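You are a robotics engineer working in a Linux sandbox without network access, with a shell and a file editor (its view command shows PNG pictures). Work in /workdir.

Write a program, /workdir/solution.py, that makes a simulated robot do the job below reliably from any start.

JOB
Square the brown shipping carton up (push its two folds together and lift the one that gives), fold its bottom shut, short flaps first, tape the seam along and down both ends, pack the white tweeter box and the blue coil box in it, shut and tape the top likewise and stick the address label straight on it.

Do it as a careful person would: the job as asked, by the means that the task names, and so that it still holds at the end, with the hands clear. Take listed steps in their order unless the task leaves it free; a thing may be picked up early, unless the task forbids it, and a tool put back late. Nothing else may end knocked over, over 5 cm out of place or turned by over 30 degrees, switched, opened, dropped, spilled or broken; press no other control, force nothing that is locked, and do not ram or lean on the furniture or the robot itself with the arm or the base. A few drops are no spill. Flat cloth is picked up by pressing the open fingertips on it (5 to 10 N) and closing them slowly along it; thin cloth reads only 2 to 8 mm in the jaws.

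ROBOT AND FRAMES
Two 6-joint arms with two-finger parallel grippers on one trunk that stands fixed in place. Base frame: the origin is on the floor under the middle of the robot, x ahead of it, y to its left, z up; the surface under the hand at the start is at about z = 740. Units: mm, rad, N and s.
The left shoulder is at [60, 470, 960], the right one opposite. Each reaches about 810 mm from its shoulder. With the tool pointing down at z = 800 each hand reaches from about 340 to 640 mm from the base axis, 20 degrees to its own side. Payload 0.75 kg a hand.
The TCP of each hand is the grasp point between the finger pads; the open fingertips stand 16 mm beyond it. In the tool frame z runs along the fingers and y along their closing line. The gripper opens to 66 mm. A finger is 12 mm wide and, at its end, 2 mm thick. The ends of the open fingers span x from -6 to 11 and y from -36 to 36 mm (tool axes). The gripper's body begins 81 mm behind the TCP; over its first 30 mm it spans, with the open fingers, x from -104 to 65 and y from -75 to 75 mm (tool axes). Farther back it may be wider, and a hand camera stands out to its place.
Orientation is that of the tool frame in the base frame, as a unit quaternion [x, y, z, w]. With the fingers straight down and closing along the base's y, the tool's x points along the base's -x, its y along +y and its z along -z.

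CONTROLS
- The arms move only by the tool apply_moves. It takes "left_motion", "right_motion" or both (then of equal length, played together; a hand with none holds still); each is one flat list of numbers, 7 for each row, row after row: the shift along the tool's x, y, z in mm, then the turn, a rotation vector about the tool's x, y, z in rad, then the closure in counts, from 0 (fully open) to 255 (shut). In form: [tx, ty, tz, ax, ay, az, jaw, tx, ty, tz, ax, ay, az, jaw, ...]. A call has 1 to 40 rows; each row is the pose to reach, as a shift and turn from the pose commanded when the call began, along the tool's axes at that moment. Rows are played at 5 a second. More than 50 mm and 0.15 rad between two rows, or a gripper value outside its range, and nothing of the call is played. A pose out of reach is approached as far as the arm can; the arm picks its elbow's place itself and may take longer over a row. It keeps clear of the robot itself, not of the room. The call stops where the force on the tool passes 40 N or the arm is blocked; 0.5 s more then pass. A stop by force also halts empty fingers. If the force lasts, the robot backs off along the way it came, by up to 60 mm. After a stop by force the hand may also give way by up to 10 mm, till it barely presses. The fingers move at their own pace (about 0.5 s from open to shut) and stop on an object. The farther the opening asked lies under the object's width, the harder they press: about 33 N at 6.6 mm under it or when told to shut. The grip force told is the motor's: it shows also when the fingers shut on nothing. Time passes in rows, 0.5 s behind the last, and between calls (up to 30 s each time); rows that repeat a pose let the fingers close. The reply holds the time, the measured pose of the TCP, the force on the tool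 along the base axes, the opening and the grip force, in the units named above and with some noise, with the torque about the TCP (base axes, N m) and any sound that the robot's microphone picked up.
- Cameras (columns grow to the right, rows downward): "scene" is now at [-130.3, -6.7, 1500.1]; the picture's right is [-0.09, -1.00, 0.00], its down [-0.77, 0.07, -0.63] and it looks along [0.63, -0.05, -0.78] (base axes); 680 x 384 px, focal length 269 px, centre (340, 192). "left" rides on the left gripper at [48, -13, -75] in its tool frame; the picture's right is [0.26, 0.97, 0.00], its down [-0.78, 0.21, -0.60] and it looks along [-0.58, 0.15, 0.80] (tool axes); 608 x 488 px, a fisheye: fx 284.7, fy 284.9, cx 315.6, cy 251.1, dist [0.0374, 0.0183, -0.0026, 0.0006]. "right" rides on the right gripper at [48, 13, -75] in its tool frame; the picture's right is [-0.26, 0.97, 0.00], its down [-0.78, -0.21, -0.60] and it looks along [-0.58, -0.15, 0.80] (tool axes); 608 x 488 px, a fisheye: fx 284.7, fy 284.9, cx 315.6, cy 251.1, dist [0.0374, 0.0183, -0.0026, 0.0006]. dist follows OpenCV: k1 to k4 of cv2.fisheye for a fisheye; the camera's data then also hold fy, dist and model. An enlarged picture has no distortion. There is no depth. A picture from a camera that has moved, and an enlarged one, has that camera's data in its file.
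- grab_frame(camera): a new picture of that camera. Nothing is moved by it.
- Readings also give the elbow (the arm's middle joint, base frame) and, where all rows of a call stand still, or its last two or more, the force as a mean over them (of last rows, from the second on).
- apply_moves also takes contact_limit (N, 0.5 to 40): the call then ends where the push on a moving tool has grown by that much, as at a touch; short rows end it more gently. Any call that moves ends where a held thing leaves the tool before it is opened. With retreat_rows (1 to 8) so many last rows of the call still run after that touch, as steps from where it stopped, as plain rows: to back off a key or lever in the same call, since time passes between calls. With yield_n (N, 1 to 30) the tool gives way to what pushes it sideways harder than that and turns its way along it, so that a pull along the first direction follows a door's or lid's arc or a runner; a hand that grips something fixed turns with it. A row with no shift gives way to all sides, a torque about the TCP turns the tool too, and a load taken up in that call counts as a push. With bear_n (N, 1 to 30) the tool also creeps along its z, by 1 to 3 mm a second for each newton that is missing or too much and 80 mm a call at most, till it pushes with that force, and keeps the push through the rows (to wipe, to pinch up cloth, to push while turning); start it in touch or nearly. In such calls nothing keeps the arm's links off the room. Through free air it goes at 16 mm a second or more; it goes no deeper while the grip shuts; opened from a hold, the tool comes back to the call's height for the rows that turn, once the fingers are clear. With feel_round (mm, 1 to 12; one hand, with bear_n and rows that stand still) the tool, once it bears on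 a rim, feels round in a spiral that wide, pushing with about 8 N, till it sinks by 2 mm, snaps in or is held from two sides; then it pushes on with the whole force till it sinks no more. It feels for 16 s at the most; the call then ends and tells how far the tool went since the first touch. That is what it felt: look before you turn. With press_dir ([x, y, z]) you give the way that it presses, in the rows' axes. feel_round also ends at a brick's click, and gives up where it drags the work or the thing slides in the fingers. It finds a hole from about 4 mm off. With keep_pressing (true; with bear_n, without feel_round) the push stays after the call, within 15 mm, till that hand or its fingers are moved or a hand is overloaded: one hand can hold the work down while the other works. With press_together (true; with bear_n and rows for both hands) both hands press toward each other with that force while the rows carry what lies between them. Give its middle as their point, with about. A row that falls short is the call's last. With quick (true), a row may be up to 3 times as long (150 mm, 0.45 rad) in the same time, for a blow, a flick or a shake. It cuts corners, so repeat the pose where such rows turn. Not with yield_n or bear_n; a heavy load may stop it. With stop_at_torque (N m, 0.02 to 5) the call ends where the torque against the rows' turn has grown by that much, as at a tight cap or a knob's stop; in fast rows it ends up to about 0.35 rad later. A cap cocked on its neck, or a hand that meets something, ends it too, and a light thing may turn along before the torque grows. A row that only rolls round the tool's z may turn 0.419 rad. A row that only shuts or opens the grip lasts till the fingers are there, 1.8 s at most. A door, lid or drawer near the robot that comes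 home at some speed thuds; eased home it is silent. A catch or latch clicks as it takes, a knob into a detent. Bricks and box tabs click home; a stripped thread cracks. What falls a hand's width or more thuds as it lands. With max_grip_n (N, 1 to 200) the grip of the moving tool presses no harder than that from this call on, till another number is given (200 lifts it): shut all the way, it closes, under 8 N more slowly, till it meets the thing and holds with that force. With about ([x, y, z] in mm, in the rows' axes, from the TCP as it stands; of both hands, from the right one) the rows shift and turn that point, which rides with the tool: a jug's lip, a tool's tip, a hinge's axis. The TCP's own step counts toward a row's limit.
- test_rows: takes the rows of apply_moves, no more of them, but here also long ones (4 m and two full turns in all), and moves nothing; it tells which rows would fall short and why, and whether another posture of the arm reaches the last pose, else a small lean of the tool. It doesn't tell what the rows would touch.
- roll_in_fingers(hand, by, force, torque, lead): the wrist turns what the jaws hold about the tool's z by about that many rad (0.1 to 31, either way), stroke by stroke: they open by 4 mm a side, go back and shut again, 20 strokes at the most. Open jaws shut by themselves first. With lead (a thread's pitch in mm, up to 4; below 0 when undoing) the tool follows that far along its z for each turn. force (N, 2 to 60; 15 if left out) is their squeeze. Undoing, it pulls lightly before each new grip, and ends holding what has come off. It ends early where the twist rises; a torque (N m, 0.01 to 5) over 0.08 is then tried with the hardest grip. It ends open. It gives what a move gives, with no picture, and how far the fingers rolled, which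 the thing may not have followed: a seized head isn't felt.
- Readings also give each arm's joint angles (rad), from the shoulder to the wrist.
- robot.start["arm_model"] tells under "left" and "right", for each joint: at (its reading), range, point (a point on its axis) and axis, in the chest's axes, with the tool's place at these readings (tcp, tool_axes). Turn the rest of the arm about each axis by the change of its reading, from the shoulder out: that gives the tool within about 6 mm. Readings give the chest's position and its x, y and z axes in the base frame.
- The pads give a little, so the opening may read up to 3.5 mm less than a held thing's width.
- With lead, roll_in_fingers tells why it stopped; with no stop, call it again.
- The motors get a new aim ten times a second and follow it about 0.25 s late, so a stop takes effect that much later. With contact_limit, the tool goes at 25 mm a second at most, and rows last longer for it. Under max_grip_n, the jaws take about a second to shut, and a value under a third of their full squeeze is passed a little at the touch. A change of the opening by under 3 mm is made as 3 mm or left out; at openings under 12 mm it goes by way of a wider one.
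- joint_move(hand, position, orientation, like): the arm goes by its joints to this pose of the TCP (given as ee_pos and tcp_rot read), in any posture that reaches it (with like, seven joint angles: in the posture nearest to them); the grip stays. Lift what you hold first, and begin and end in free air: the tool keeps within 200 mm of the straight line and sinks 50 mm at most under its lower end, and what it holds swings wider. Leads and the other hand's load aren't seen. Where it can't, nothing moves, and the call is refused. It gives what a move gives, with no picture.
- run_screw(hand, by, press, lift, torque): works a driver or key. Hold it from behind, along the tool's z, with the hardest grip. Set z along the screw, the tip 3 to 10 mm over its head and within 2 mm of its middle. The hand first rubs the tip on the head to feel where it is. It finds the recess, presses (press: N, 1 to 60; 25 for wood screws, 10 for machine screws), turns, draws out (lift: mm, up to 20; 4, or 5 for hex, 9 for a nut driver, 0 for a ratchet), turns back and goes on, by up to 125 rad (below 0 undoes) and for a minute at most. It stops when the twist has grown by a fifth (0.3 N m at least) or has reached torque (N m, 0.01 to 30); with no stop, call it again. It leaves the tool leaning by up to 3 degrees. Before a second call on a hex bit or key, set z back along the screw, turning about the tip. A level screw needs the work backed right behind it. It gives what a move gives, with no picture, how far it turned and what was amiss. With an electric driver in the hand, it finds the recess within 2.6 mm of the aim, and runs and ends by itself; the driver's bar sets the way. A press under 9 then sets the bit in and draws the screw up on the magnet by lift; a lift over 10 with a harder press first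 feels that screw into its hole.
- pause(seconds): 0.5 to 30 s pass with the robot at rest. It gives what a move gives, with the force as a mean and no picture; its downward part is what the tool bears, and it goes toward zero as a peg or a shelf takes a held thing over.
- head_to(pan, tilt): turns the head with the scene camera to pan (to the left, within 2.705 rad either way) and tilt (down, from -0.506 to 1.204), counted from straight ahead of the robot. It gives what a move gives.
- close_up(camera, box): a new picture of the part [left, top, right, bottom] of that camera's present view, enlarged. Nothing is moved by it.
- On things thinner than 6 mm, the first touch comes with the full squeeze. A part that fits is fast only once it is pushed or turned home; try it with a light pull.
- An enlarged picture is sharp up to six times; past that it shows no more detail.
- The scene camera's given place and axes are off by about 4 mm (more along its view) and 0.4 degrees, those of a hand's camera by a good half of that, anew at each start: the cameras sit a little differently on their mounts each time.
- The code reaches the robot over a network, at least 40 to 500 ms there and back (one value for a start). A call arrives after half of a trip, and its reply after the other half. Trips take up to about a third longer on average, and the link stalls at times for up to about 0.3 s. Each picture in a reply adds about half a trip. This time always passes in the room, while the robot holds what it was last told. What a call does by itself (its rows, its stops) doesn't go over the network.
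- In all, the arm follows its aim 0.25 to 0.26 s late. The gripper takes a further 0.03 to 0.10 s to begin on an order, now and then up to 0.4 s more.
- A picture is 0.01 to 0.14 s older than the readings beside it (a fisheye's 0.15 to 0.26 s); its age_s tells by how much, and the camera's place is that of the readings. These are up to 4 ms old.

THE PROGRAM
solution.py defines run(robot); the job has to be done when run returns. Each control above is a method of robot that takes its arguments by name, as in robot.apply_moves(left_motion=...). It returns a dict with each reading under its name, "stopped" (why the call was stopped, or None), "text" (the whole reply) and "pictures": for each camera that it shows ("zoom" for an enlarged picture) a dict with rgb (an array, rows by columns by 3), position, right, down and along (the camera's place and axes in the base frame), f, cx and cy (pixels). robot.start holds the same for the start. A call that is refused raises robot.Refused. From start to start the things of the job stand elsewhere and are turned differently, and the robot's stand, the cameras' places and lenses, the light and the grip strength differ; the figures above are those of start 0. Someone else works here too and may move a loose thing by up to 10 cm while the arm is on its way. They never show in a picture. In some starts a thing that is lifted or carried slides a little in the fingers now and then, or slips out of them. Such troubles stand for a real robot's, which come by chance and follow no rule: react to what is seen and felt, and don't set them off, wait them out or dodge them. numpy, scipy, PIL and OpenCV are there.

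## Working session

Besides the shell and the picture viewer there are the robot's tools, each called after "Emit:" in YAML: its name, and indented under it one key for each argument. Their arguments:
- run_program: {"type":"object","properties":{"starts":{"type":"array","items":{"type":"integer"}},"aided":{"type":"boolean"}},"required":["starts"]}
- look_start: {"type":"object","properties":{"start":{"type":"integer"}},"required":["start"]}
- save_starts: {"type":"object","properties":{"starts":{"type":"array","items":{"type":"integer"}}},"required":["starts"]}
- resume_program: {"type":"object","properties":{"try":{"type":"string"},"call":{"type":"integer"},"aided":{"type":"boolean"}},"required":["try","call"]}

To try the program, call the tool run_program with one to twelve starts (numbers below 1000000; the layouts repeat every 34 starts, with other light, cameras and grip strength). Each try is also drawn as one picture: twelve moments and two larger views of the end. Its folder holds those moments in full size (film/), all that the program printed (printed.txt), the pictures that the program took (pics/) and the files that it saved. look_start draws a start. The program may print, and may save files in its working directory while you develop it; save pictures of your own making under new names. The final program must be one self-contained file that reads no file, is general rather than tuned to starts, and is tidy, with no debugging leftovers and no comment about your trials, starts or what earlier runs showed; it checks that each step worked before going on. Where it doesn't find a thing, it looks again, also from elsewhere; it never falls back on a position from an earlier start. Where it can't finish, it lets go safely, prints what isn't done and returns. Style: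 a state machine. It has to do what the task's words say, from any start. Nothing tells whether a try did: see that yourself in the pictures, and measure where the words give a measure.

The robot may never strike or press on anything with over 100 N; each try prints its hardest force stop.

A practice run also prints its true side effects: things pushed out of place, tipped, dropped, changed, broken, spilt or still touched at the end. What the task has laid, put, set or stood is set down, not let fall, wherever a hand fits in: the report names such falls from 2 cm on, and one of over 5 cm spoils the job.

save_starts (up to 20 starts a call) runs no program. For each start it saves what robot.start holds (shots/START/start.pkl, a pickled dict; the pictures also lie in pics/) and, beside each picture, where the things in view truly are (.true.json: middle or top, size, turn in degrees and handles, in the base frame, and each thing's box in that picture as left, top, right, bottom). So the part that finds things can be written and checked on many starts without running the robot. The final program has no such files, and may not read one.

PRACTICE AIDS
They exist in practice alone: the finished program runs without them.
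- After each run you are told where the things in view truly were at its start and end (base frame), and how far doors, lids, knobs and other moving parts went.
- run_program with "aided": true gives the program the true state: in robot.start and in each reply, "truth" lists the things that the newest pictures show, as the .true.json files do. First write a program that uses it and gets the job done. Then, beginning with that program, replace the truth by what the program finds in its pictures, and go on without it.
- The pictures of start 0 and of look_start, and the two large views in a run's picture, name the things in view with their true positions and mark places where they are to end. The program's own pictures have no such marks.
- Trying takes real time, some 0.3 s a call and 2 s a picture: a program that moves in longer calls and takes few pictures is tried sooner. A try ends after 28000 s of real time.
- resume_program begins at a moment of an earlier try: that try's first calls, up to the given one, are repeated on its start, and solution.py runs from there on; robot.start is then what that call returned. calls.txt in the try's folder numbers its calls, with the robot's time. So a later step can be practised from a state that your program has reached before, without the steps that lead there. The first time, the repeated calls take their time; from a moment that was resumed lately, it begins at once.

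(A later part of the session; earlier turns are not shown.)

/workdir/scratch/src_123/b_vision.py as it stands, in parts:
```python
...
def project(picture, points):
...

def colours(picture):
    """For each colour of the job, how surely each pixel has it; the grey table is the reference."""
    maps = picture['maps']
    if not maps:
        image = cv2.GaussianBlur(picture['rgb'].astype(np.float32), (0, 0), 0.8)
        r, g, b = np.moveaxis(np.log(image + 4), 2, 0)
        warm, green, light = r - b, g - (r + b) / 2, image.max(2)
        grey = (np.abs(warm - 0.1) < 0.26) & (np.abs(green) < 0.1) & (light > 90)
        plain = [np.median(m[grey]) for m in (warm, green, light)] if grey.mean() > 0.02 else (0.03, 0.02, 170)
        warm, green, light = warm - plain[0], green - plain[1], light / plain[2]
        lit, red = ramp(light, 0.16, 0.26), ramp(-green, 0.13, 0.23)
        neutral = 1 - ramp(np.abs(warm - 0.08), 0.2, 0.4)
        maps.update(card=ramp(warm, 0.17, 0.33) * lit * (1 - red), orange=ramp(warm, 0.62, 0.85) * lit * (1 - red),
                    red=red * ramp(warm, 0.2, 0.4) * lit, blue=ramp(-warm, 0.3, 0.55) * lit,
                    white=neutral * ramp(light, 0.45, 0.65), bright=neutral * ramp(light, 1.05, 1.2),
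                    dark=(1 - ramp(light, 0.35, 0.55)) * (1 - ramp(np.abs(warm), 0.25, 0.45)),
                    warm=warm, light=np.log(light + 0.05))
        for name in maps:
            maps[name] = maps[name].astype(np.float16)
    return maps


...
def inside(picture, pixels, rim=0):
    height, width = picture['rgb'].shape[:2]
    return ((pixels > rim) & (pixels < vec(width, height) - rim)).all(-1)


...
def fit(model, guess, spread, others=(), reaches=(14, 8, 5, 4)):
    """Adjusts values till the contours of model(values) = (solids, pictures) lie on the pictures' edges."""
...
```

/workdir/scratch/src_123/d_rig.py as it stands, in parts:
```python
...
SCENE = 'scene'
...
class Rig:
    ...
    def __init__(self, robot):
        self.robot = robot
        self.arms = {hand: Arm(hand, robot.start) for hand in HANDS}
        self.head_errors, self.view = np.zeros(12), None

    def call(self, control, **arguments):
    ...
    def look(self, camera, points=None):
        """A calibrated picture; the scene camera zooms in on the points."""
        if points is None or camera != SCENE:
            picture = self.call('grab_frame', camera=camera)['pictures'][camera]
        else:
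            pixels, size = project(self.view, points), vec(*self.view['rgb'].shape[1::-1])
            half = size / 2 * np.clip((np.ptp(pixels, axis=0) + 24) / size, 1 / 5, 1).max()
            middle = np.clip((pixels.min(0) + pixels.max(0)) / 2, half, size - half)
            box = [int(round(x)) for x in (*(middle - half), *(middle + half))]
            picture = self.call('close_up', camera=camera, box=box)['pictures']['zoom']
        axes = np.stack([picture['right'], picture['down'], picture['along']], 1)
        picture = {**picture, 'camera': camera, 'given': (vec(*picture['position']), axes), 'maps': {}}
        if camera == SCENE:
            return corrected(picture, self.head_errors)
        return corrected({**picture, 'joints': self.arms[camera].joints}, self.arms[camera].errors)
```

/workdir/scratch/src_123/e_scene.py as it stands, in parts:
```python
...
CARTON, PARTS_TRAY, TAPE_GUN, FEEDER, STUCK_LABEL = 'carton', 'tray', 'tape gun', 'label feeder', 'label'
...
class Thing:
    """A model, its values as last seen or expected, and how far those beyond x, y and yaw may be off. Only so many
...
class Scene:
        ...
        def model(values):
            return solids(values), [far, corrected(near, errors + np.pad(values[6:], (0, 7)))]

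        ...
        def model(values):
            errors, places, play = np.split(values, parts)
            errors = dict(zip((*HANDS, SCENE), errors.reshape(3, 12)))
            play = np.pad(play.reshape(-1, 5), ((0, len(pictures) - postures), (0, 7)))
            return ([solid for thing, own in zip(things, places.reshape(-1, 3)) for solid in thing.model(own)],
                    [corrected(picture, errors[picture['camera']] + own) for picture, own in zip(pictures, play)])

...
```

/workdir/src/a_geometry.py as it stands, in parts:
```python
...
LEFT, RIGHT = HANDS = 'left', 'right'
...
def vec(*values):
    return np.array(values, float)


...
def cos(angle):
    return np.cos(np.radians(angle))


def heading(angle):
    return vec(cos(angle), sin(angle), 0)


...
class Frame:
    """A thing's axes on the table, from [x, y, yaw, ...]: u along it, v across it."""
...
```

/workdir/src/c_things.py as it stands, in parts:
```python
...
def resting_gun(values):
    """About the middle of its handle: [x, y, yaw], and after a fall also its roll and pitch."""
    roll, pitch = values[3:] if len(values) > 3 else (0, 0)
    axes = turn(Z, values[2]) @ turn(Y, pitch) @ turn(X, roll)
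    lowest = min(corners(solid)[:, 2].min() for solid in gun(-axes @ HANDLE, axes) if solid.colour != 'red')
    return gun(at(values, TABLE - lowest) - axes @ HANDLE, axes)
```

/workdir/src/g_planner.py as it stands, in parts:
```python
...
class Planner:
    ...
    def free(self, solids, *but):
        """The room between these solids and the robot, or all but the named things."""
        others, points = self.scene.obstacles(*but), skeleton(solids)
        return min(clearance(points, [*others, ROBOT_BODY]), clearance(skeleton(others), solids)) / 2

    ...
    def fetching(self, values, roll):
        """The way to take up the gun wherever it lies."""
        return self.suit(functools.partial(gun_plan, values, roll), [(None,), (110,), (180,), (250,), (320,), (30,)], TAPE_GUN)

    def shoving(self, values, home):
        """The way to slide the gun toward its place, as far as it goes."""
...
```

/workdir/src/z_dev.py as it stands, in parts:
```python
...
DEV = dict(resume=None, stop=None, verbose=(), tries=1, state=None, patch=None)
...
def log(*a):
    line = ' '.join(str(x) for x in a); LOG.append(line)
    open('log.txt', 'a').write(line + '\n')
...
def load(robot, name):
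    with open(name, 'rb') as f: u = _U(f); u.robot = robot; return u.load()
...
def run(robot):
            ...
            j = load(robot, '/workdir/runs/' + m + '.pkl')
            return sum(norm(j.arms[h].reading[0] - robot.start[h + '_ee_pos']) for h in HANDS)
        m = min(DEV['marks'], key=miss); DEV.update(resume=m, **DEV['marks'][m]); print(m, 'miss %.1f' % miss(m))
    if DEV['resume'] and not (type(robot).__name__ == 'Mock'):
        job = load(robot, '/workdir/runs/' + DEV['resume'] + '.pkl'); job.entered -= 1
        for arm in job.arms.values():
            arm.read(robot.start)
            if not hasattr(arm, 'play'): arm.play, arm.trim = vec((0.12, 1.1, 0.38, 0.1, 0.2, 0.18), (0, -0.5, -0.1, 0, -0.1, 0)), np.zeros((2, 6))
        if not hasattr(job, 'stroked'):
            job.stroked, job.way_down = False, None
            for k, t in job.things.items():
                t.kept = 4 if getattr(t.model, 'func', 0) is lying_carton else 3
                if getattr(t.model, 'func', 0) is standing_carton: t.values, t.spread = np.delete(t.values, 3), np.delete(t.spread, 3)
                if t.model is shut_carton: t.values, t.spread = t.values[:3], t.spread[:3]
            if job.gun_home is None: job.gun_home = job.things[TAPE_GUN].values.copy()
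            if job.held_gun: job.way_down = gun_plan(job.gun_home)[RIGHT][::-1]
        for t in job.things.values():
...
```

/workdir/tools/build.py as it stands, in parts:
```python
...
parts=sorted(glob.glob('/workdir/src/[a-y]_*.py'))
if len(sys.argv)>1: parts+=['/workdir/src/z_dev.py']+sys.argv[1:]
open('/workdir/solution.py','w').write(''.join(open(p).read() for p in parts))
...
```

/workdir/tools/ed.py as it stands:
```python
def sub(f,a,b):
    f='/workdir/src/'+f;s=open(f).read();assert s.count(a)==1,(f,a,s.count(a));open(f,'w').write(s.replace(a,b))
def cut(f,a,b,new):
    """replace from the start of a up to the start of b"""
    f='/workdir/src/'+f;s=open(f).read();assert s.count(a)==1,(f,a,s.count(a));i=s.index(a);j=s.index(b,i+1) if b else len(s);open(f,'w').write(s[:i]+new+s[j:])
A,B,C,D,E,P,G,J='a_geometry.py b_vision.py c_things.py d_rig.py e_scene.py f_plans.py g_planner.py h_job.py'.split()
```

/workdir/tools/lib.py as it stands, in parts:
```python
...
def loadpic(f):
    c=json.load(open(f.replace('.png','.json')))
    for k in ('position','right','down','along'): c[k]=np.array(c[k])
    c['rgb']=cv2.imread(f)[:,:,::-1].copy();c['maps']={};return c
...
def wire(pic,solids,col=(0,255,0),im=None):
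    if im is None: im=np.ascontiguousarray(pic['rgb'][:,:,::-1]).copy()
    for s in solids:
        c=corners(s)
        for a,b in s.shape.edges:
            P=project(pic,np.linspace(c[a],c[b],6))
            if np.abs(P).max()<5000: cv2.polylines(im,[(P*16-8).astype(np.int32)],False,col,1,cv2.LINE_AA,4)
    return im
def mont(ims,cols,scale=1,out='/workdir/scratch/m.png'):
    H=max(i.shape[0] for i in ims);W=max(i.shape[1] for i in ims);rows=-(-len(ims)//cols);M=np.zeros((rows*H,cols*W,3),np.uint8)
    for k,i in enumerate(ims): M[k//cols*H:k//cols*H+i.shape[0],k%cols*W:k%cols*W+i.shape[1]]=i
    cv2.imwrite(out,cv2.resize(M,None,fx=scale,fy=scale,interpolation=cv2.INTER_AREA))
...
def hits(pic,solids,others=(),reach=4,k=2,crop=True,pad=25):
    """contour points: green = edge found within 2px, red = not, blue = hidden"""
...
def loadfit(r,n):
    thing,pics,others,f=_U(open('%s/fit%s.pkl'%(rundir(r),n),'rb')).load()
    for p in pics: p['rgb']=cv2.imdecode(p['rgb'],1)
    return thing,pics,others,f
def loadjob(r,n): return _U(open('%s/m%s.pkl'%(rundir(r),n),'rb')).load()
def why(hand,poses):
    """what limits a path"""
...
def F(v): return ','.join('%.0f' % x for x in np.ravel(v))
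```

View /workdir/scratch/m.png

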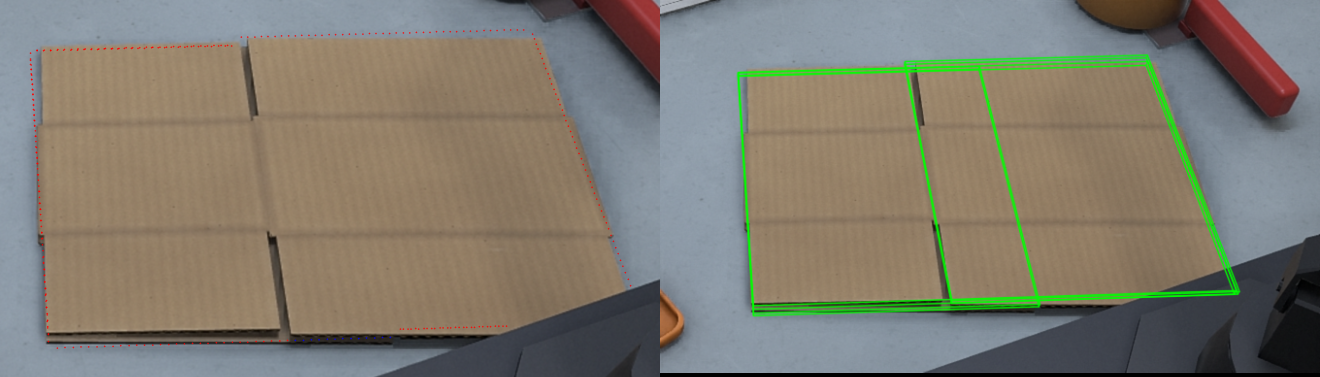

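```bash
cd /workdir; cat tools/lib.py; cat src/c_things.py
```

```text
"""dev helper: from lib import * gives the program's names plus drawing aids"""
import glob as _g,pickle,json,time,sys,os
for _f in sorted(_g.glob('/workdir/src/[a-y]_*.py')): exec(compile(open(_f).read(),_f,'exec'),globals())
np.set_printoptions(precision=1,suppress=True,linewidth=200)
def loadpic(f):
    c=json.load(open(f.replace('.png','.json')))
    for k in ('position','right','down','along'): c[k]=np.array(c[k])
    c['rgb']=cv2.imread(f)[:,:,::-1].copy();c['maps']={};return c
def draw(pic,solids,col=(0,255,0),im=None):
    if im is None: im=np.ascontiguousarray(pic['rgb'][:,:,::-1]).copy()
    for p in outline(pic,solids,(),3).pixels: im[int(p[1]),int(p[0])]=col
    return im
def wire(pic,solids,col=(0,255,0),im=None):
    if im is None: im=np.ascontiguousarray(pic['rgb'][:,:,::-1]).copy()
    for s in solids:
        c=corners(s)
        for a,b in s.shape.edges:
            P=project(pic,np.linspace(c[a],c[b],6))
            if np.abs(P).max()<5000: cv2.polylines(im,[(P*16-8).astype(np.int32)],False,col,1,cv2.LINE_AA,4)
    return im
def mont(ims,cols,scale=1,out='/workdir/scratch/m.png'):
    H=max(i.shape[0] for i in ims);W=max(i.shape[1] for i in ims);rows=-(-len(ims)//cols);M=np.zeros((rows*H,cols*W,3),np.uint8)
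    for k,i in enumerate(ims): M[k//cols*H:k//cols*H+i.shape[0],k%cols*W:k%cols*W+i.shape[1]]=i
    cv2.imwrite(out,cv2.resize(M,None,fx=scale,fy=scale,interpolation=cv2.INTER_AREA))
def truth_of(s):
    T={}
    for c in ('scene','left','right'):
        for t in json.load(open(f'/workdir/shots/{s}/pics/000_{c}.true.json'))['things']: T[t['name'].replace('brown shipping carton','C').strip()]=t
    return T
def hits(pic,solids,others=(),reach=4,k=2,crop=True,pad=25):
    """contour points: green = edge found within 2px, red = not, blue = hidden"""
    L=outline(pic,solids,others,5);off,good,hid=edges_near(pic,L,reach)
    im=cv2.resize(np.ascontiguousarray(pic['rgb'][:,:,::-1]),None,fx=k,fy=k,interpolation=cv2.INTER_CUBIC)
    for p,n,o,g,h in zip(L.pixels,L.normals,off,good,hid):
        cv2.circle(im,tuple((p*k).astype(int)),1,(0,255,0) if g and abs(o)<2 else (0,255,255) if g else (255,0,0) if h else (0,0,255),-1)
    if crop and len(L.pixels):
        a=np.maximum(L.pixels.min(0)-pad,0).astype(int)*k;b=(L.pixels.max(0)+pad).astype(int)*k;im=im[a[1]:b[1],a[0]:b[0]]
    return im
def truevals(T):
    V={}
    for k,nm in ((CARTON,'C'),(PARTS_TRAY,'orange parts tray'),('white','white tweeter box'),('blue','blue coil box'),(TAPE_GUN,'red tape gun'),(FEEDER,'address label')):
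        if nm in T:
            c=vec(*T[nm]['centre']);y=T[nm]['yaw']
            if k==CARTON: c=c+75*heading(y)
            if k==TAPE_GUN: c=vec(*T[nm]['handles'][0])
            if k==FEEDER: y+=90
            V[k]=vec(c[0],c[1],y)
    return V
def models(): return {CARTON:flat_carton,PARTS_TRAY:tray,'white':functools.partial(box,'white'),'blue':functools.partial(box,'blue'),TAPE_GUN:resting_gun,FEEDER:feeder}
def fitin(im,W,H):
    s=min(W/im.shape[1],H/im.shape[0]);return cv2.resize(im,None,fx=s,fy=s,interpolation=cv2.INTER_AREA)
lying_gun=resting_gun
import types as _t
class _U(pickle.Unpickler):
    def persistent_load(s,k): return None if k=='ROBOT' else globals()[k]
def rundir(r): return sorted(_g.glob('/workdir/runs/%s*'%r))[-1]
def loadfit(r,n):
    thing,pics,others,f=_U(open('%s/fit%s.pkl'%(rundir(r),n),'rb')).load()
    for p in pics: p['rgb']=cv2.imdecode(p['rgb'],1)
    return thing,pics,others,f
def loadjob(r,n): return _U(open('%s/m%s.pkl'%(rundir(r),n),'rb')).load()
def why(hand,poses):
    """what limits a path"""
    worst=(1e9,)
    for i,(a,b) in enumerate(zip(poses,poses[1:])):
        for p in filled([a,b]):
            q,w,pts=inverse(hand,p),wrist(hand,p),hull(p)
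            c={**{'q%dlo'%(k+1):np.degrees(q-LOWEST)[k] for k in range(6)},**{'q%dhi'%(k+1):np.degrees(HIGHEST-q)[k] for k in range(6)},'rad':(np.hypot(w[0],w[1])-175)/3,'plat':(np.maximum(pts[:,0]-PLATFORM[0],pts[:,2]-PLATFORM[2]).min()-5)/3}
            k=min(c,key=c.get);worst=min(worst,(c[k],k,i))
    return '%3.0f %s@%d'%worst
LAY=pickle.load(open('/workdir/scratch/layouts.pkl','rb'))
def scene_of(n,away=True):
    V,edges=LAY[n];sc=Scene(None);sc.things.update({k:Thing(m,V[k]) for k,m in models().items()});sc.front,sc.left,sc.back=edges;pl=Planner(sc)
    if away:
        t=sc.things[PARTS_TRAY].values.copy();d=pl.tray_away(t)-t
        for k in (PARTS_TRAY,*BOXES): sc.things[k].values=sc.things[k].values+d
    return sc,pl
def F(v): return ','.join('%.0f' % x for x in np.ravel(v))


# ---------------------------------------------------------------- the things of the job
# Each model turns [x, y, yaw, ...] into solids.

LENGTH, WIDTH, WALL, FLAP, CARD = 220.0, 150.0, 101.0, 74.0, 3.5
LONG_HINGE, SHORT_HINGE = 52.0, 48.0            # from the middle of the walls
SPRUNG = 53.0                                   # the angle that a folded long flap springs back to
FLAT_LENGTH, FLAT_WIDTH = 370.0, 252.5
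BOXES = {'white': (56.0, 75.0, 48.0), 'blue': (50.0, 85.0, 40.0)}
TRAY, TRAY_FLOOR = (190.0, 140.0, 13.0), TABLE + 5
LABEL, FEEDER_TOP = (115.0, 76.5), TABLE + 75
HANDLE = vec(-234.5, 33.5, 0)                   # in the gun's axes: from the roller, x along the handle
GUN_RESTS = [(0, 0), (180, 0), (-90, -20.6), (-90, 49.4)]       # roll and pitch: on either side, or upright on the tape


def placed(values, z, parts):
    axes = turn(Z, values[2])
    return [Solid(at(values, z) + axes @ vec(*offset), axes, shape, colour) for offset, shape, colour in parts]


def flat_carton(values):
    """About its middle; the yaw points from the short top panel to the long one."""
    return placed(values, TABLE, [((-75, 0, 1.75), block(218, FLAT_WIDTH, CARD), 'card'),
                                  ((75, 0, 10.5), block(219, FLAT_WIDTH, CARD), 'card'),
                                  ((0.5, 0, 5.5), block(FLAT_LENGTH - 1, 245, 5), 'card')])


def tube(middle, axes, shear, upper, lower):
    """The opened carton: x runs along the long walls, z along the tube. The flaps at its two ends are folded
    inward by the angles in `upper` and `lower`, in the order -x, +x, -y, +y."""
    across = heading(shear)
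    solids = []
    for k, (offset, along, length, hinge) in enumerate([
            (-X * LENGTH / 2, -across, WIDTH, SHORT_HINGE), (X * LENGTH / 2, across, WIDTH, SHORT_HINGE),
            (-across * WIDTH / 2, X, LENGTH, LONG_HINGE), (across * WIDTH / 2, -X, LENGTH, LONG_HINGE)]):
        out = np.cross(along, Z)
        wall = np.stack([along, -out, Z], 1)
        solids.append(Solid(middle + axes @ (offset + out * CARD / 2), axes @ wall, block(length + 3, CARD, WALL), 'card'))
        for end, angle in ((1, upper[k]), (-1, lower[k])):
            flap = wall @ turn(X, -end * angle)
            place = offset + Z * end * hinge + flap @ vec(0, -CARD / 2, end * FLAP / 2)
            solids.append(Solid(middle + axes @ place, axes @ flap, block(length - 4, CARD, FLAP), 'card'))
    return solids


def lying_carton(values, shut=False):
    """About the long wall that it lies on: [x, y, yaw, shear]. Its far end may be shut."""
    middle = Frame(values)(WIDTH / 2 * cos(values[3]), 0, CARD + WIDTH / 2 * sin(values[3]))
    return tube(middle, turn(Z, values[2]) @ turn(X, 90), values[3], [0] * 4, [90 * shut] * 4)


def wall_middle(on_flaps):
    return TABLE + LONG_HINGE + (FLAP if on_flaps else 0.3)


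def standing_carton(values, on_flaps):
    """On its top flaps or on its shut bottom: [x, y, yaw, four upper flap angles, shear]. Folded flaps keep it square."""
    shear = values[7] if on_flaps and values[3] < 45 else 90
    return tube(at(values, wall_middle(on_flaps)), turn(Z, values[2]), shear, values[3:7], [90 * (not on_flaps)] * 4)


def shut_carton(values):
    return standing_carton([*values, 90, 90, 90, 90], False)


def tray(values):
    rim = tuple((x * (TRAY[0] / 2 - 13) + 13 * cos(a + b), y * (TRAY[1] / 2 - 13) + 13 * sin(a + b))
                for a, x, y in ((0, 1, 1), (90, -1, 1), (180, -1, -1), (270, 1, -1)) for b in (0, 45, 90))
    return placed(values, TABLE, [((0, 0, 8), prism(rim, 5), 'orange')])


def box(name, values, floor=TRAY_FLOOR):
    width, length, height = BOXES[name]
    top = (0, block(width, length, 1)) if name == 'white' else (12.3, block(43, 45, 1))
    return placed(values, floor, [((0, 0, height / 2 - 0.5), block(width, length, height - 1), name),
                                  ((0, top[0], height - 0.5), top[1], 'bright')])


def feeder(values):
    """About the label's middle; the yaw points from the label's free end into the feeder."""
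    return placed(values, TABLE, [((30, 0, 36), block(108, 118, 72), 'dark'), ((0, 0, 75), block(*LABEL, 0.5), 'bright')])


def label(middle, axes):
    return [Solid(middle, axes, block(*LABEL, 0.5), 'white')]


def stuck_label(values):
    return label(at(values, wall_middle(False) + LONG_HINGE + CARD), turn(Z, values[2]))


def gun(roller, axes):
    """The tape gun about its roller; z points to the side that is up as it lies."""
    plate = prism(((6, 2), (-75, 72), (-180, 72), (-180, 18), (-5, -6)), 3)
    parts = [((-105.5, 59, 1.5), drum(53.7, 47), 'orange'), (HANDLE + X * 3, block(124, 21, 31), 'red'),
             ((0, 0, -27.5), plate, None), ((0, 0, 0), drum(12, 52), None), ((-105.5, 59, 27), block(14, 14, 4), None)]
    return [Solid(roller + axes @ vec(*offset), axes, shape, colour) for offset, shape, colour in parts]


def resting_gun(values):
    """About the middle of its handle: [x, y, yaw], and after a fall also its roll and pitch."""
    roll, pitch = values[3:] if len(values) > 3 else (0, 0)
    axes = turn(Z, values[2]) @ turn(Y, pitch) @ turn(X, roll)
    lowest = min(corners(solid)[:, 2].min() for solid in gun(-axes @ HANDLE, axes) if solid.colour != 'red')
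    return gun(at(values, TABLE - lowest) - axes @ HANDLE, axes)
```

```bash
cd /workdir/tools; cat > ../scratch/wb.py <<'E'
import sys; sys.path.insert(0,'/workdir/tools')
from lib import *
import glob
def chans(rgb):
    image = cv2.GaussianBlur(rgb.astype(np.float32), (0, 0), 0.8)
    r, g, b = np.moveaxis(np.log(image + 4), 2, 0)
    return r - b, g - (r + b) / 2, image.max(2)
def ref(rgb):
    warm,green,light=chans(rgb)
    grey = (np.abs(warm - 0.1) < 0.26) & (np.abs(green) < 0.1) & (light > 90)
    return [np.median(m[grey]) for m in (warm, green, light)],grey.mean()
def spot(pic,P):
    px=project(pic,P).astype(int); px=px[inside(pic,px,1)]
    return [np.median(m[px[:,1],px[:,0]]) for m in chans(pic['rgb'])]
if __name__=='__main__':
  for d in sorted(glob.glob('/workdir/runs/12[367]_start*')):
    n=d.split('/')[-1]
    fs=sorted(int(f.split('fit')[-1][:-4]) for f in glob.glob(d+'/fit*.pkl'))
    for k in fs:
        thing,pics,others,f=loadfit(n,k)
        if thing.model is flat_carton: break
    z=pics[0]; fr=Frame(thing.values)
    card=np.array([fr(a,b,12) for a in range(-120,121,30) for b in range(-90,91,30)])
    tab=np.array([fr(a,b,0) for a in range(-150,151,30) for b in (150,165)])
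    w=loadpic(sorted(glob.glob(d+'/pics/*_scene.png'))[1])
    s=lambda v:'%5.2f %5.2f %3.0f'%tuple(v)
    print(n[:3],n[9:].rjust(3),'zoom tab',s(spot(z,tab)),'card',s(spot(z,card)),'ref',s(ref(z['rgb'])[0]),'| wide tab',s(spot(w,tab)),'ref',s(ref(w['rgb'])[0]))
E
python3 ../scratch/wb.py
```

```text
123 106 zoom tab  0.10  0.02 136 card  0.63  0.07 164 ref  0.11  0.03 153 | wide tab  0.09  0.02 147 ref  0.18  0.02 153
123 107 zoom tab  0.02  0.01 182 card  0.53  0.05 194 ref  0.03  0.01 178 | wide tab  0.02  0.01 182 ref  0.11  0.01 169
123 109 zoom tab  0.03  0.03 152 card  0.55  0.07 168 ref  0.03  0.03 154 | wide tab  0.03  0.03 176 ref  0.09  0.02 151
123 112 zoom tab  0.15  0.01 164 card  0.67  0.05 182 ref  0.15  0.01 164 | wide tab  0.14  0.01 178 ref  0.21  0.00 164
123 116 zoom tab  0.05  0.04 179 card  0.57  0.07 185 ref  0.05  0.03 170 | wide tab  0.06  0.03 201 ref  0.13  0.03 170
123 117 zoom tab  0.06  0.05 142 card  0.60  0.07 150 ref  0.06  0.04 139 | wide tab  0.05  0.04 160 ref  0.15  0.04 157
123 118 zoom tab  0.11  0.02 173 card  0.63  0.06 186 ref  0.11  0.02 169 | wide tab  0.11  0.02 196 ref  0.17  0.02 165
123 119 zoom tab  0.02 -0.00 151 card  0.54  0.03 160 ref  0.02 -0.00 145 | wide tab  0.03 -0.00 172 ref  0.09 -0.01 142
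123 120 zoom tab -0.07 -0.00 173 card  0.45  0.03 169 ref -0.07 -0.00 165 | wide tab -0.07 -0.00 201 ref  0.01 -0.01 157
123 121 zoom tab -0.05  0.02 155 card  0.47  0.05 157 ref -0.05  0.02 151 | wide tab -0.03  0.02 173 ref  0.03  0.01 143
123 124 zoom tab  0.12  0.05 159 card  0.65  0.09 169 ref  0.11  0.05 152 | wide tab  0.11  0.04 183 ref  0.16  0.04 149
123 130 zoom tab -0.04  0.02 160 card  0.49  0.05 159 ref -0.05  0.02 152 | wide tab -0.04  0.02 183 ref  0.02  0.02 146
126 103 zoom tab -0.10  0.00 179 card  0.41  0.04 169 ref -0.10  0.00 168 | wide tab -0.10  0.00 207 ref -0.01  0.00 164
126 108 zoom tab  0.14  0.03 163 card  0.67  0.07 173 ref  0.14  0.03 157 | wide tab  0.14  0.03 191 ref  0.20  0.02 154
126 114 zoom tab  0.03  0.03 159 card  0.57  0.06 179 ref  0.04  0.03 159 | wide tab  0.03  0.03 177 ref  0.11  0.03 160
126 126 zoom tab -0.04  0.02 163 card  0.48  0.06 169 ref -0.03  0.02 163 | wide tab -0.04  0.02 171 ref  0.02  0.01 149
126 127 zoom tab  0.02  0.03 133 card  0.55  0.05 144 ref  0.02  0.02 133 | wide tab  0.02  0.02 153 ref  0.12  0.02 148
126 133 zoom tab  0.14  0.04 138 card  0.67  0.08 147 ref  0.14  0.04 134 | wide tab  0.13  0.04 158 ref  0.19  0.03 136
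126 135 zoom tab  0.01  0.02 140 card  0.54  0.05 146 ref  0.01  0.02 135 | wide tab  0.01  0.02 158 ref  0.09  0.02 133
126 138 zoom tab  0.09  0.02 181 card  0.62  0.06 190 ref  0.10  0.02 172 | wide tab  0.09  0.02 208 ref  0.16  0.01 164
126 141 zoom tab  0.02  0.04 195 card  0.53  0.08 198 ref  0.02  0.04 187 | wide tab  0.02  0.04 200 ref  0.08  0.03 152
126 147 zoom tab -0.01  0.03 128 card  0.53  0.05 129 ref -0.01  0.02 123 | wide tab -0.01  0.02 150 ref  0.05  0.02 130
126 154 zoom tab -0.04  0.03 143 card  0.49  0.07 157 ref -0.03  0.03 150 | wide tab -0.03  0.03 165 ref  0.05  0.03 151
126 155 zoom tab  0.11  0.03 154 card  0.64  0.07 162 ref  0.11  0.02 147 | wide tab  0.12  0.02 184 ref  0.16  0.02 149
127 107 zoom tab  0.02  0.01 181 card  0.53  0.05 193 ref  0.03  0.01 177 | wide tab  0.02  0.01 183 ref  0.11  0.01 169
127 155 zoom tab  0.11  0.03 154 card  0.64  0.07 162 ref  0.11  0.02 147 | wide tab  0.12  0.02 184 ref  0.16  0.02 149
127 156 zoom tab  0.11  0.04 153 card  0.65  0.08 169 ref  0.12  0.04 156 | wide tab  0.11  0.04 167 ref  0.19  0.04 148
127 157 zoom tab  0.11  0.03 146 card  0.65  0.06 154 ref  0.11  0.03 139 | wide tab  0.10  0.03 162 ref  0.17  0.03 142
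127 159 zoom tab  0.08  0.03 120 card  0.62  0.06 141 ref  0.08  0.03 128 | wide tab  0.07  0.02 137 ref  0.13  0.02 131
127 162 zoom tab -0.16  0.01 167 card  0.36  0.03 149 ref  0.33  0.02 153 | wide tab -0.16  0.00 191 ref -0.06  0.00 155
127 165 zoom tab -0.01  0.02 141 card  0.53  0.04 150 ref -0.00  0.01 140 | wide tab -0.01  0.01 154 ref  0.07  0.01 135
127 166 zoom tab -0.13  0.01 152 card  0.40  0.03 142 ref -0.13  0.01 146 | wide tab -0.12  0.01 172 ref -0.04  0.01 141
127 168 zoom tab -0.04 -0.00 159 card  0.48  0.03 171 ref -0.03 -0.01 159 | wide tab -0.03 -0.00 184 ref  0.04 -0.01 149
127 170 zoom tab -0.07  0.00 150 card  0.46  0.04 155 ref -0.07  0.01 149 | wide tab -0.07  0.01 169 ref  0.00  0.00 144
127 173 zoom tab  0.00  0.02 145 card  0.54  0.06 152 ref  0.00  0.02 141 | wide tab -0.00  0.02 169 ref  0.07  0.02 144
127 179 zoom tab  0.07  0.02 131 card  0.60  0.05 150 ref  0.07  0.02 136 | wide tab  0.07  0.02 144 ref  0.14  0.01 140
```

```bash
cd /workdir/tools; cat > ../scratch/wb2.py <<'E'
import sys; sys.path.insert(0,'/workdir/scratch')
from wb import *
def cast(rgb,q):
    warm,green,light=chans(rgb)
    c=(np.abs(warm)<0.45)&(np.abs(green)<0.1)&(light>90)
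    return np.percentile(warm[c],q), c.mean()
for cam in ('scene','left','right'):
    rows=[]
    for d in sorted(glob.glob('/workdir/runs/12[367]_start*')):
        n=d.split('/')[-1]
        fs=sorted(glob.glob(d+'/pics/*_%s.png'%cam))
        first=cv2.imread(fs[0])[:,:,::-1]
        # table: plain bright neutral pixels in later pictures, by the histogram's peak
        peaks=[]
        for f in fs[1:8]:
            warm,green,light=chans(cv2.imread(f)[:,:,::-1])
            c=(warm>-0.4)&(warm<0.25)&(np.abs(green)<0.1)&(light>90)
            h,e=np.histogram(warm[c],65,(-0.4,0.25)); peaks.append(e[np.argmax(np.convolve(h,[1,2,1],'same'))]+0.005)
        rows.append((np.median(peaks),np.std(peaks),cast(first,15)[0],cast(first,30)[0],cast(first,50)[0],cast(first,50)[1]))
    R=np.array(rows); np.set_printoptions(precision=2)
    print(cam,'table',R[:,0].min().round(2),R[:,0].max().round(2),'sd within',R[:,1].max().round(2),'share min',R[:,5].min().round(2))
    for k,q in ((2,15),(3,30),(4,50)): d=R[:,k]-R[:,0]; print('   q',q,d.min().round(2),d.mean().round(2),d.max().round(2))
E
python3 ../scratch/wb2.py; python3 -c "
import pickle;s=pickle.load(open('/workdir/shots/0/start.pkl','rb'));print(list(s['pictures']))"
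```

```text
scene table -0.06 0.21 sd within 0.03 share min 0.29
   q 15 -0.1 -0.07 0.0
   q 30 -0.07 -0.03 0.02
   q 50 -0.05 -0.0 0.07
left table -0.18 0.16 sd within 0.04 share min 0.22
   q 15 -0.09 -0.03 0.0
   q 30 -0.04 -0.01 0.06
   q 50 -0.01 0.02 0.11
right table -0.1 0.17 sd within 0.06 share min 0.36
   q 15 -0.01 -0.0 0.01
   q 30 -0.0 0.01 0.03
   q 50 0.01 0.03 0.08
['scene', 'right', 'left']
```

```bash
cd /workdir/tools; python3 - <<'E'
from ed import *
sub(B, '''def colours(picture):
    """For each colour of the job, how surely each pixel has it; the grey table is the reference."""
    maps = picture['maps']
    if not maps:
        image = cv2.GaussianBlur(picture['rgb'].astype(np.float32), (0, 0), 0.8)
        r, g, b = np.moveaxis(np.log(image + 4), 2, 0)
        warm, green, light = r - b, g - (r + b) / 2, image.max(2)
        grey = (np.abs(warm - 0.1) < 0.26) & (np.abs(green) < 0.1) & (light > 90)
        plain = [np.median(m[grey]) for m in (warm, green, light)] if grey.mean() > 0.02 else (0.03, 0.02, 170)
''', '''def tones(picture, cast, leeway):
    """How warm, how green and how light each pixel is, and whether it is grey under about this colour cast."""
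    image = cv2.GaussianBlur(picture['rgb'].astype(np.float32), (0, 0), 0.8)
    r, g, b = np.moveaxis(np.log(image + 4), 2, 0)
    warm, green, light = r - b, g - (r + b) / 2, image.max(2)
    return warm, green, light, (np.abs(warm - cast) < leeway) & (np.abs(green) < 0.1) & (light > 90)


def colour_cast(picture):
    """How warm grey things come out in a camera's wide view."""
    warm, _, _, grey = tones(picture, 0, 0.45)
    return np.percentile(np.append(warm[grey], 0), 30)


def colours(picture):
    """For each colour of the job, how surely each pixel has it; the grey table is the reference."""
    maps = picture['maps']
    if not maps:
        warm, green, light, grey = tones(picture, picture['cast'] + 0.05, 0.25)
        plain = [np.median(m[grey]) for m in (warm, green, light)] if grey.mean() > 0.02 else (picture['cast'], 0.02, 170)
''')
sub(D, '''        self.head_errors, self.view = np.zeros(12), None
''', '''        self.casts = {camera: colour_cast(picture) for camera, picture in robot.start['pictures'].items()}
        self.head_errors, self.view = np.zeros(12), None
''')
sub(D, '''picture = {**picture, 'camera': camera, 'given': (vec(*picture['position']), axes), 'maps': {}}''',
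 '''picture = {**picture, 'camera': camera, 'cast': self.casts[camera], 'given': (vec(*picture['position']), axes), 'maps': {}}''')
sub('z_dev.py', '''        if not hasattr(job, 'stroked'):''', '''        if not hasattr(job.rig, 'casts'): job.rig.casts = {c: colour_cast({'rgb': cv2.imread('/workdir/runs/%s/pics/000_%s.png' % (DEV['resume'].split('/')[0], c))[:, :, ::-1].copy()}) for c in (SCENE, *HANDS)}
        if not hasattr(job, 'stroked'):''')
E
sed -i "s/c\['rgb'\]=cv2.imread(f)\[:,:,::-1\].copy();c\['maps'\]={};return c/c['rgb']=cv2.imread(f)[:,:,::-1].copy();c['maps']={};c['cast']=0.03;return c/; s/    for p in pics: p\['rgb'\]=cv2.imdecode(p\['rgb'\],1)/    for p in pics: p['rgb']=cv2.imdecode(p['rgb'],1);p.setdefault('cast',colour_cast({'rgb':cv2.imread('%s\/pics\/000_%s.png'%(rundir(r),p['camera']))[:,:,::-1].copy()}) if os.path.exists(rundir(r)+'\/pics\/000_scene.png') else 0.03)/" lib.py; grep -n "cast" lib.py | cut -c1-80; grep -n "start" mock.py | head -5
python3 - <<'E'
from lib import *
thing,pics,others,f=loadfit('127_start162',14)
print(pics[0]['cast'], fit(lambda v:(thing.model(v),pics),thing.values,thing.spread,others))
E
cd ..; for f in runs/1{06,12,19,23,26,27}_start*/log.txt; do if grep -q "STATE find_gun" $f; then echo "== $f"; grep -n -m1 -B4 "STATE find_gun" $f >/dev/null; awk '/^STATE (take_gun|tape)/{s=$2" "$3} /^  ! /{if(s!=""&&!d){print s, substr($0,1,70); getline; print substr($0,1,70); d=1}} /^STATE (topple_gun|fetch_gun|shove_gun)/{printf "%s ", $2; getline; print $0}' $f | head -9; fi; done
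```

```text
8:    c['rgb']=cv2.imread(f)[:,:,::-1].copy();c['maps']={};c['cast']=0.03;return
59:    for p in pics: p['rgb']=cv2.imdecode(p['rgb'],1);p.setdefault('cast',colo
9:        s.number=n;s.start=pickle.load(open(f'/workdir/shots/{n}/start.pkl','rb'));s.st=dict(s.start);s.n=0;s.rows=0;s.pics=0;s.st['stopped']=None
-0.11521577835083008 Fit(values=array([ 370.7, -432.6, -110.3]), share=np.float64(0.7580645161290323), count=141)
== runs/112_start37/log.txt
tape 382   ! 400 stopped in row 14 (right hand): the held thing left the tool; 
  m 400 r 456,-605,1067 lag 0,0,0 g0 F-5,3,-4
fetch_gun STATE find_gun 409 t=0
fetch_gun STATE find_gun 414 t=0
fetch_gun STATE find_gun 419 t=0
fetch_gun STATE fetch_gun 424 t=0
== runs/112_start60/log.txt
tape 357   ! 548 stopped in row 4 (left hand): the held thing left the tool; th
  m 548 l 375,-91,796 lag 0,0,0 g29 F6,-9,1 r 364,-292,801 lag 0,0,0 g
== runs/119_start69/log.txt
take_gun 406   ! 418 stopped in row 6 (right hand): the held thing left the tool; t
  m 418 r 364,-674,820 lag 0,0,0 g0 F-2,1,1
== runs/123_start117/log.txt
tape 393   ! 577 stopped in row 4 (right hand): the held thing left the tool; t
  m 577 l 371,-82,797 lag 0,0,0 g22 F3,-3,1 r 358,-289,802 lag 0,0,0 g
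fetch_gun2   see 663 tape g 278,-506,-79,184,-2 0.62/30 
fetch_gun2   see 684 tape g 336,-737,8,177,-4 0.83/40 
== runs/123_start119/log.txt
tape 368   ! 560 stopped in row 4 (right hand): the held thing left the tool; t
  m 560 l 372,-81,796 lag 0,0,0 g22 F7,-9,1 r 361,-289,803 lag 0,0,0 g
fetch_gun2   see 646 tape g 361,-376,-113,-2,1 0.76/39 
== runs/126_start133/log.txt
tape 336   ! 354 stopped in row 14 (right hand): the held thing left the tool; 
  m 354 r 436,-601,1089 lag 0,0,0 g0 F-0,1,-1
topple_gun   see 364 tape g 439,-557,-84,-90,49 0.73/45 
fetch_gun STATE shove_gun 378 t=0
fetch_gun STATE shove_gun 392 t=0
== runs/127_start165/log.txt
tape 409   ! 420 stopped in row 8 (right hand): the held thing left the tool; t
  m 420 r 295,-477,1064 lag 0,0,0 g0 F1,-3,0
== runs/127_start166/log.txt
tape 293   ! 310 right hand out of reach, approached as far as the arm can: row
  m 310 r 316,-550,1059 lag 0,0,0 g23 F1,1,-12
topple_gun   see 355 tape g 318,-735,-91,-91,-19 0.79/34 
topple_gun   see 370 tape g 344,-743,-72,-88,-20 0.76/41 
== runs/127_start173/log.txt
tape 392   ! 579 stopped in row 3 (left hand): the held thing left the tool; th
  m 579 l 375,-89,795 lag 0,0,0 g29 F6,-5,2 r 361,-291,800 lag 0,0,0 g
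topple_gun2   see 666 tape g 307,-582,-28,-92,-22 0.60/39 
fetch_gun2   see 681 tape g 244,-668,-42,-4,-0 0.75/49 
```

```bash
cd /workdir/tools; cat ../src/a_geometry.py | sed -n 95,251p; python3 - <<'E'
from lib import *
job=loadjob('127_start165',429); pl=job.planner; sc=job.scene
print(sc.front, job.gun_home)
v=vec(202,-515,53,180,0); sc.things[TAPE_GUN]=Thing(resting_gun,v,[4,8])
for roll in (0,180): 
    r,p=pl.fetching(v,roll); print('fetch',r,why(RIGHT,p[RIGHT]))
r,p=pl.shoving(v,job.gun_home); print('shove',r,why(RIGHT,p[RIGHT]))
ims=[]
for n in (427,428):
    thing,pics,others,f=loadfit('127_start165',n)
    ims.append(wire(pics[0],resting_gun(v)))
    ims.append(hits(pics[0],resting_gun(v),others,k=1,crop=False))
    print(fit(lambda x:(resting_gun(x),pics),v,thing.spread,others))
mont(ims,2,0.9)
E
```

```text
    axes = tool(toward, tilt)
    edge = unit(np.cross(axes[:, 2], wall))
    return np.stack([edge, np.cross(axes[:, 2], edge), axes[:, 2]], 1)


Pose = namedtuple('Pose', 'place axes gap', defaults=[None])
OPEN = 66.0
TIP = vec(0, 0, 16)


def put(point, axes, gap=None, on=TIP):
    """The pose that brings the tool's point `on` to `point`."""
    return Pose(point - axes @ on, axes, gap)


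def shifted(pose, by, gap=None):
    return Pose(pose.place + by, pose.axes, pose.gap if gap is None else gap)


def between(a, b, share):
    return Pose(a.place + (b.place - a.place) * share, a.axes @ matrix(rotvec(a.axes.T @ b.axes) * share), b.gap)


class Frame:
    """A thing's axes on the table, from [x, y, yaw, ...]: u along it, v across it."""

    def __init__(self, values):
        self.middle, self.yaw = at(values, TABLE), values[2]
        self.u, self.v = heading(self.yaw), heading(self.yaw + 90)

    def __call__(self, along, across=0.0, up=0.0):
        return self.middle + self.u * along + self.v * across + Z * up


def apart(a, b):
    """How far two [x, y, yaw, ...] differ; a degree counts as 3 mm."""
    return norm((a[:3] - b[:3]) * vec(1, 1, 3))


def steps(a, b, length, angle):
    """How many steps of at most this length and angle (rad) lead from pose a to pose b."""
    return int(np.ceil(max(norm(b.place - a.place) / length, norm(rotvec(a.axes.T @ b.axes)) / angle, 1e-6)))


# ---------------------------------------------------------------- arm kinematics

SHOULDER = {LEFT: vec(60, 470, 960), RIGHT: vec(60, -470, 960)}
MIRROR = {LEFT: -1, RIGHT: 1}
UPPER_ARM, FOREARM, HAND = vec(59.55, 0, 300), 300.0, 199.7
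# The joint ranges, narrowed to keep off the stretched elbow and the straight wrist.
LOWEST = np.radians([-170, -100, 35, -173, 9, -173])
HIGHEST = np.radians([170, 69, 172, 173, 124, 173])
PLATFORM = vec(180, 0, 833)
# Points on the gripper, in tool axes: a finger from its pad outward, the rail, the cameras and the wrist.
FINGER = vec((2, 2, 16), (-14, 13, -10), (11, 13, -10), (-29, 23, -40), (24, 23, -40))
BODY = vec(*itertools.product((-40, 27), (-76, -38, 0, 38, 76), (-72, -102)),
           *itertools.product((-115, -78), (-22, 22), (-90, -135)), (62, -15, -70), (62, 15, -70),
           *itertools.product((-30, 30), (-30, 30), (-150, -200)))


def about_z(a):
    c, s = np.cos(a), np.sin(a)
    return np.array([[c, -s, 0], [s, c, 0], [0, 0, 1]])


def about_y(a):
    c, s = np.cos(a), np.sin(a)
    return np.array([[c, 0, s], [0, 1, 0], [-s, 0, c]])


def forward(hand, q):
    s = MIRROR[hand]
    upper = about_z(s * q[0]) @ about_y(q[1])
    fore = upper @ about_y(q[2])
    axes = fore @ about_z(s * q[3]) @ about_y(q[4]) @ about_z(s * q[5])
    return Pose(SHOULDER[hand] + upper @ UPPER_ARM + fore[:, 2] * FOREARM + axes[:, 2] * HAND, axes)


def wrist(hand, pose):
    return pose.place - pose.axes[:, 2] * HAND - SHOULDER[hand]


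def inverse(hand, pose):
    """Joint angles for the pose; out of reach, the elbow's angle comes out beyond its range."""
    s, w = MIRROR[hand], wrist(hand, pose)
    upper, bend = norm(UPPER_ARM), np.arctan2(UPPER_ARM[0], UPPER_ARM[2])
    c = (w @ w - upper ** 2 - FOREARM ** 2) / (2 * upper * FOREARM)
    elbow = np.arccos(np.clip(c, -1, 1)) - max(c - 1, 0) * 5
    swing = np.arctan2(w[1], w[0])
    lift = np.arctan2(np.hypot(w[0], w[1]), w[2]) - np.arctan2(FOREARM * np.sin(elbow), upper + FOREARM * np.cos(elbow))
    m = (about_z(swing) @ about_y(lift + elbow)).T @ pose.axes
    return vec(s * swing, lift - bend, elbow + bend, s * np.arctan2(m[1, 2], m[0, 2]),
               np.arccos(np.clip(m[2, 2], -1, 1)), s * np.arctan2(m[2, 1], -m[2, 0]))


def hull(pose):
    """The gripper's outermost points."""
    finger = FINGER + Y * (OPEN if pose.gap is None else pose.gap) / 2
    return pose.place + np.vstack([finger, finger * vec(1, -1, 1), BODY]) @ pose.axes.T


def room(hand, pose):
    """The room, in degrees or steps of 3 mm, that is left to the joints' ends and to the robot's own body."""
    q, w, points = inverse(hand, pose), wrist(hand, pose), hull(pose)
    joints = np.degrees(min((q - LOWEST).min(), (HIGHEST - q).min()))
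    platform = np.maximum(points[:, 0] - PLATFORM[0], points[:, 2] - PLATFORM[2]).min() - 5
    return min(joints, (np.hypot(w[0], w[1]) - 175) / 3, platform / 3)


def filled(poses):
    """The poses, with more of them between."""
    path = poses[:1]
    for a, b in zip(poses, poses[1:]):
        n = steps(a, b, 40, 0.2)
        path += [between(a, b, k / n) for k in range(1, n + 1)]
    return path


def swept(plan):
    """The grippers' outermost points along a plan, which gives each hand a list of poses."""
    return np.vstack([hull(pose) for poses in plan.values() for pose in filled(poses)])


def ease(plan):
    """The least room along a plan; below 0 it can't be played."""
    least = np.inf
    for hand, poses in plan.items():
        path = filled(poses)
        jump = np.abs(np.diff([inverse(hand, p) for p in path + path[-1:]], axis=0)).max()
        least = min(least, min(room(hand, p) for p in path), 100 * (1.2 - jump))
    return least


def best(options, rating, enough=8.0):
    """The first option that is rated well enough, else the best one; with its rating."""
    found = (-np.inf, None)
    for option in options:
        found = max(found, (rating(option), option), key=lambda rated: rated[0])
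        if found[0] >= enough:
            break
    return found


def choose(options, rating, what, enough=8.0):
    rated, option = best(options, rating, enough)
    check(rated > 0, f'there is no room to {what}')
    return option


def least(ratings):
    """The lowest of the ratings; those after a bad one are not worked out."""
    lowest = np.inf
    for rating in ratings:
        lowest = min(lowest, rating)
        if lowest < 0:
            break
    return lowest
205.0 [ 368.  -669.1   -6.6]
fetch -11.449880238820091 -11 rad@4
fetch -11.4498802388201 -11 rad@4
shove -5.198334543003038  -5 plat@0
Fit(values=array([ 206.2, -508.7,   51.2,  179.8,   -4.1]), share=np.float64(0.75), count=9)
Fit(values=array([ 206.8, -509.3,   50.6,  179.7,   -4.6]), share=np.float64(0.8333333333333334), count=10)
```

View /workdir/scratch/m.png

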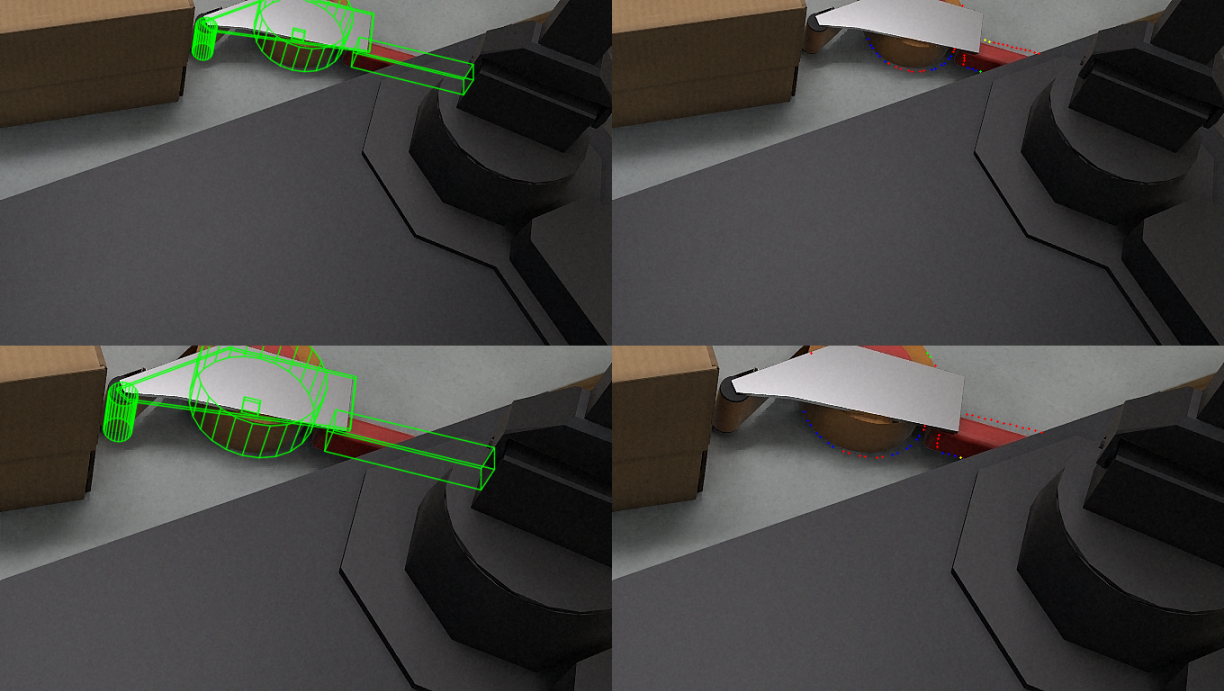

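```bash
cd /workdir/tools; cat > ../scratch/land.py <<'E'
import sys; sys.path.insert(0,'/workdir/tools')
from lib import *
job=loadjob('127_start165',429); pl=job.planner; sc=job.scene
rng=np.random.default_rng(1); n=0; res=collections.Counter(); t=time.time()
V=[vec(202,-515,53,180,0)]
while len(V)<50:
    c=vec(rng.uniform(240,480),rng.uniform(-720,-370),0); yaw=rng.uniform(-180,180); roll=rng.choice([0,180])
    h=c-heading(yaw)*93-heading(yaw+90)*17*cos(roll); v=vec(h[0],h[1],yaw,roll,0)
    if pl.free(resting_gun(v),TAPE_GUN)>0: V.append(v)
for v in V:
    sc.things[TAPE_GUN]=Thing(resting_gun,v,[4,8])
    f=max(pl.fetching(v,roll)[0] for roll in (0,180))
    if f>0: res['fetch']+=1; continue
    r,p=pl.shoving(v,job.gun_home)
    res['shove' if r>-1 else 'none']+=1
    if r<=-1: print(F(v),'fetch %.0f shove %.0f'%(f,r),why(RIGHT,p[RIGHT]))
print(res,time.time()-t)
E
python3 ../scratch/land.py; sed -n 78,96p ../src/a_geometry.py
```

```text
202,-515,53,180,0 fetch -11 shove -5  -5 plat@0
230,-562,-78,0,0 fetch -5 shove -3  -3 plat@0
Counter({'fetch': 44, 'shove': 4, 'none': 2}) 6.840620517730713


def wrap(angle, period=360):
    return (angle + period / 2) % period - period / 2


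def ramp(x, low, high):
    return np.clip((x - low) / (high - low), 0, 1)


def tool(toward, tilt=0.0, roll=0.0):
    """Fingers that lean from straight down toward an azimuth; at roll 0 they close across the lean."""
    return turn(Z, toward) @ turn(Y, -tilt) @ np.diag([-1.0, 1, -1]) @ turn(Z, roll)


def flush(toward, tilt, wall):
    """A leaning tool, rolled so that the edges of its fingertips lie along the wall with the normal `wall`."""
    axes = tool(toward, tilt)
    edge = unit(np.cross(axes[:, 2], wall))
```

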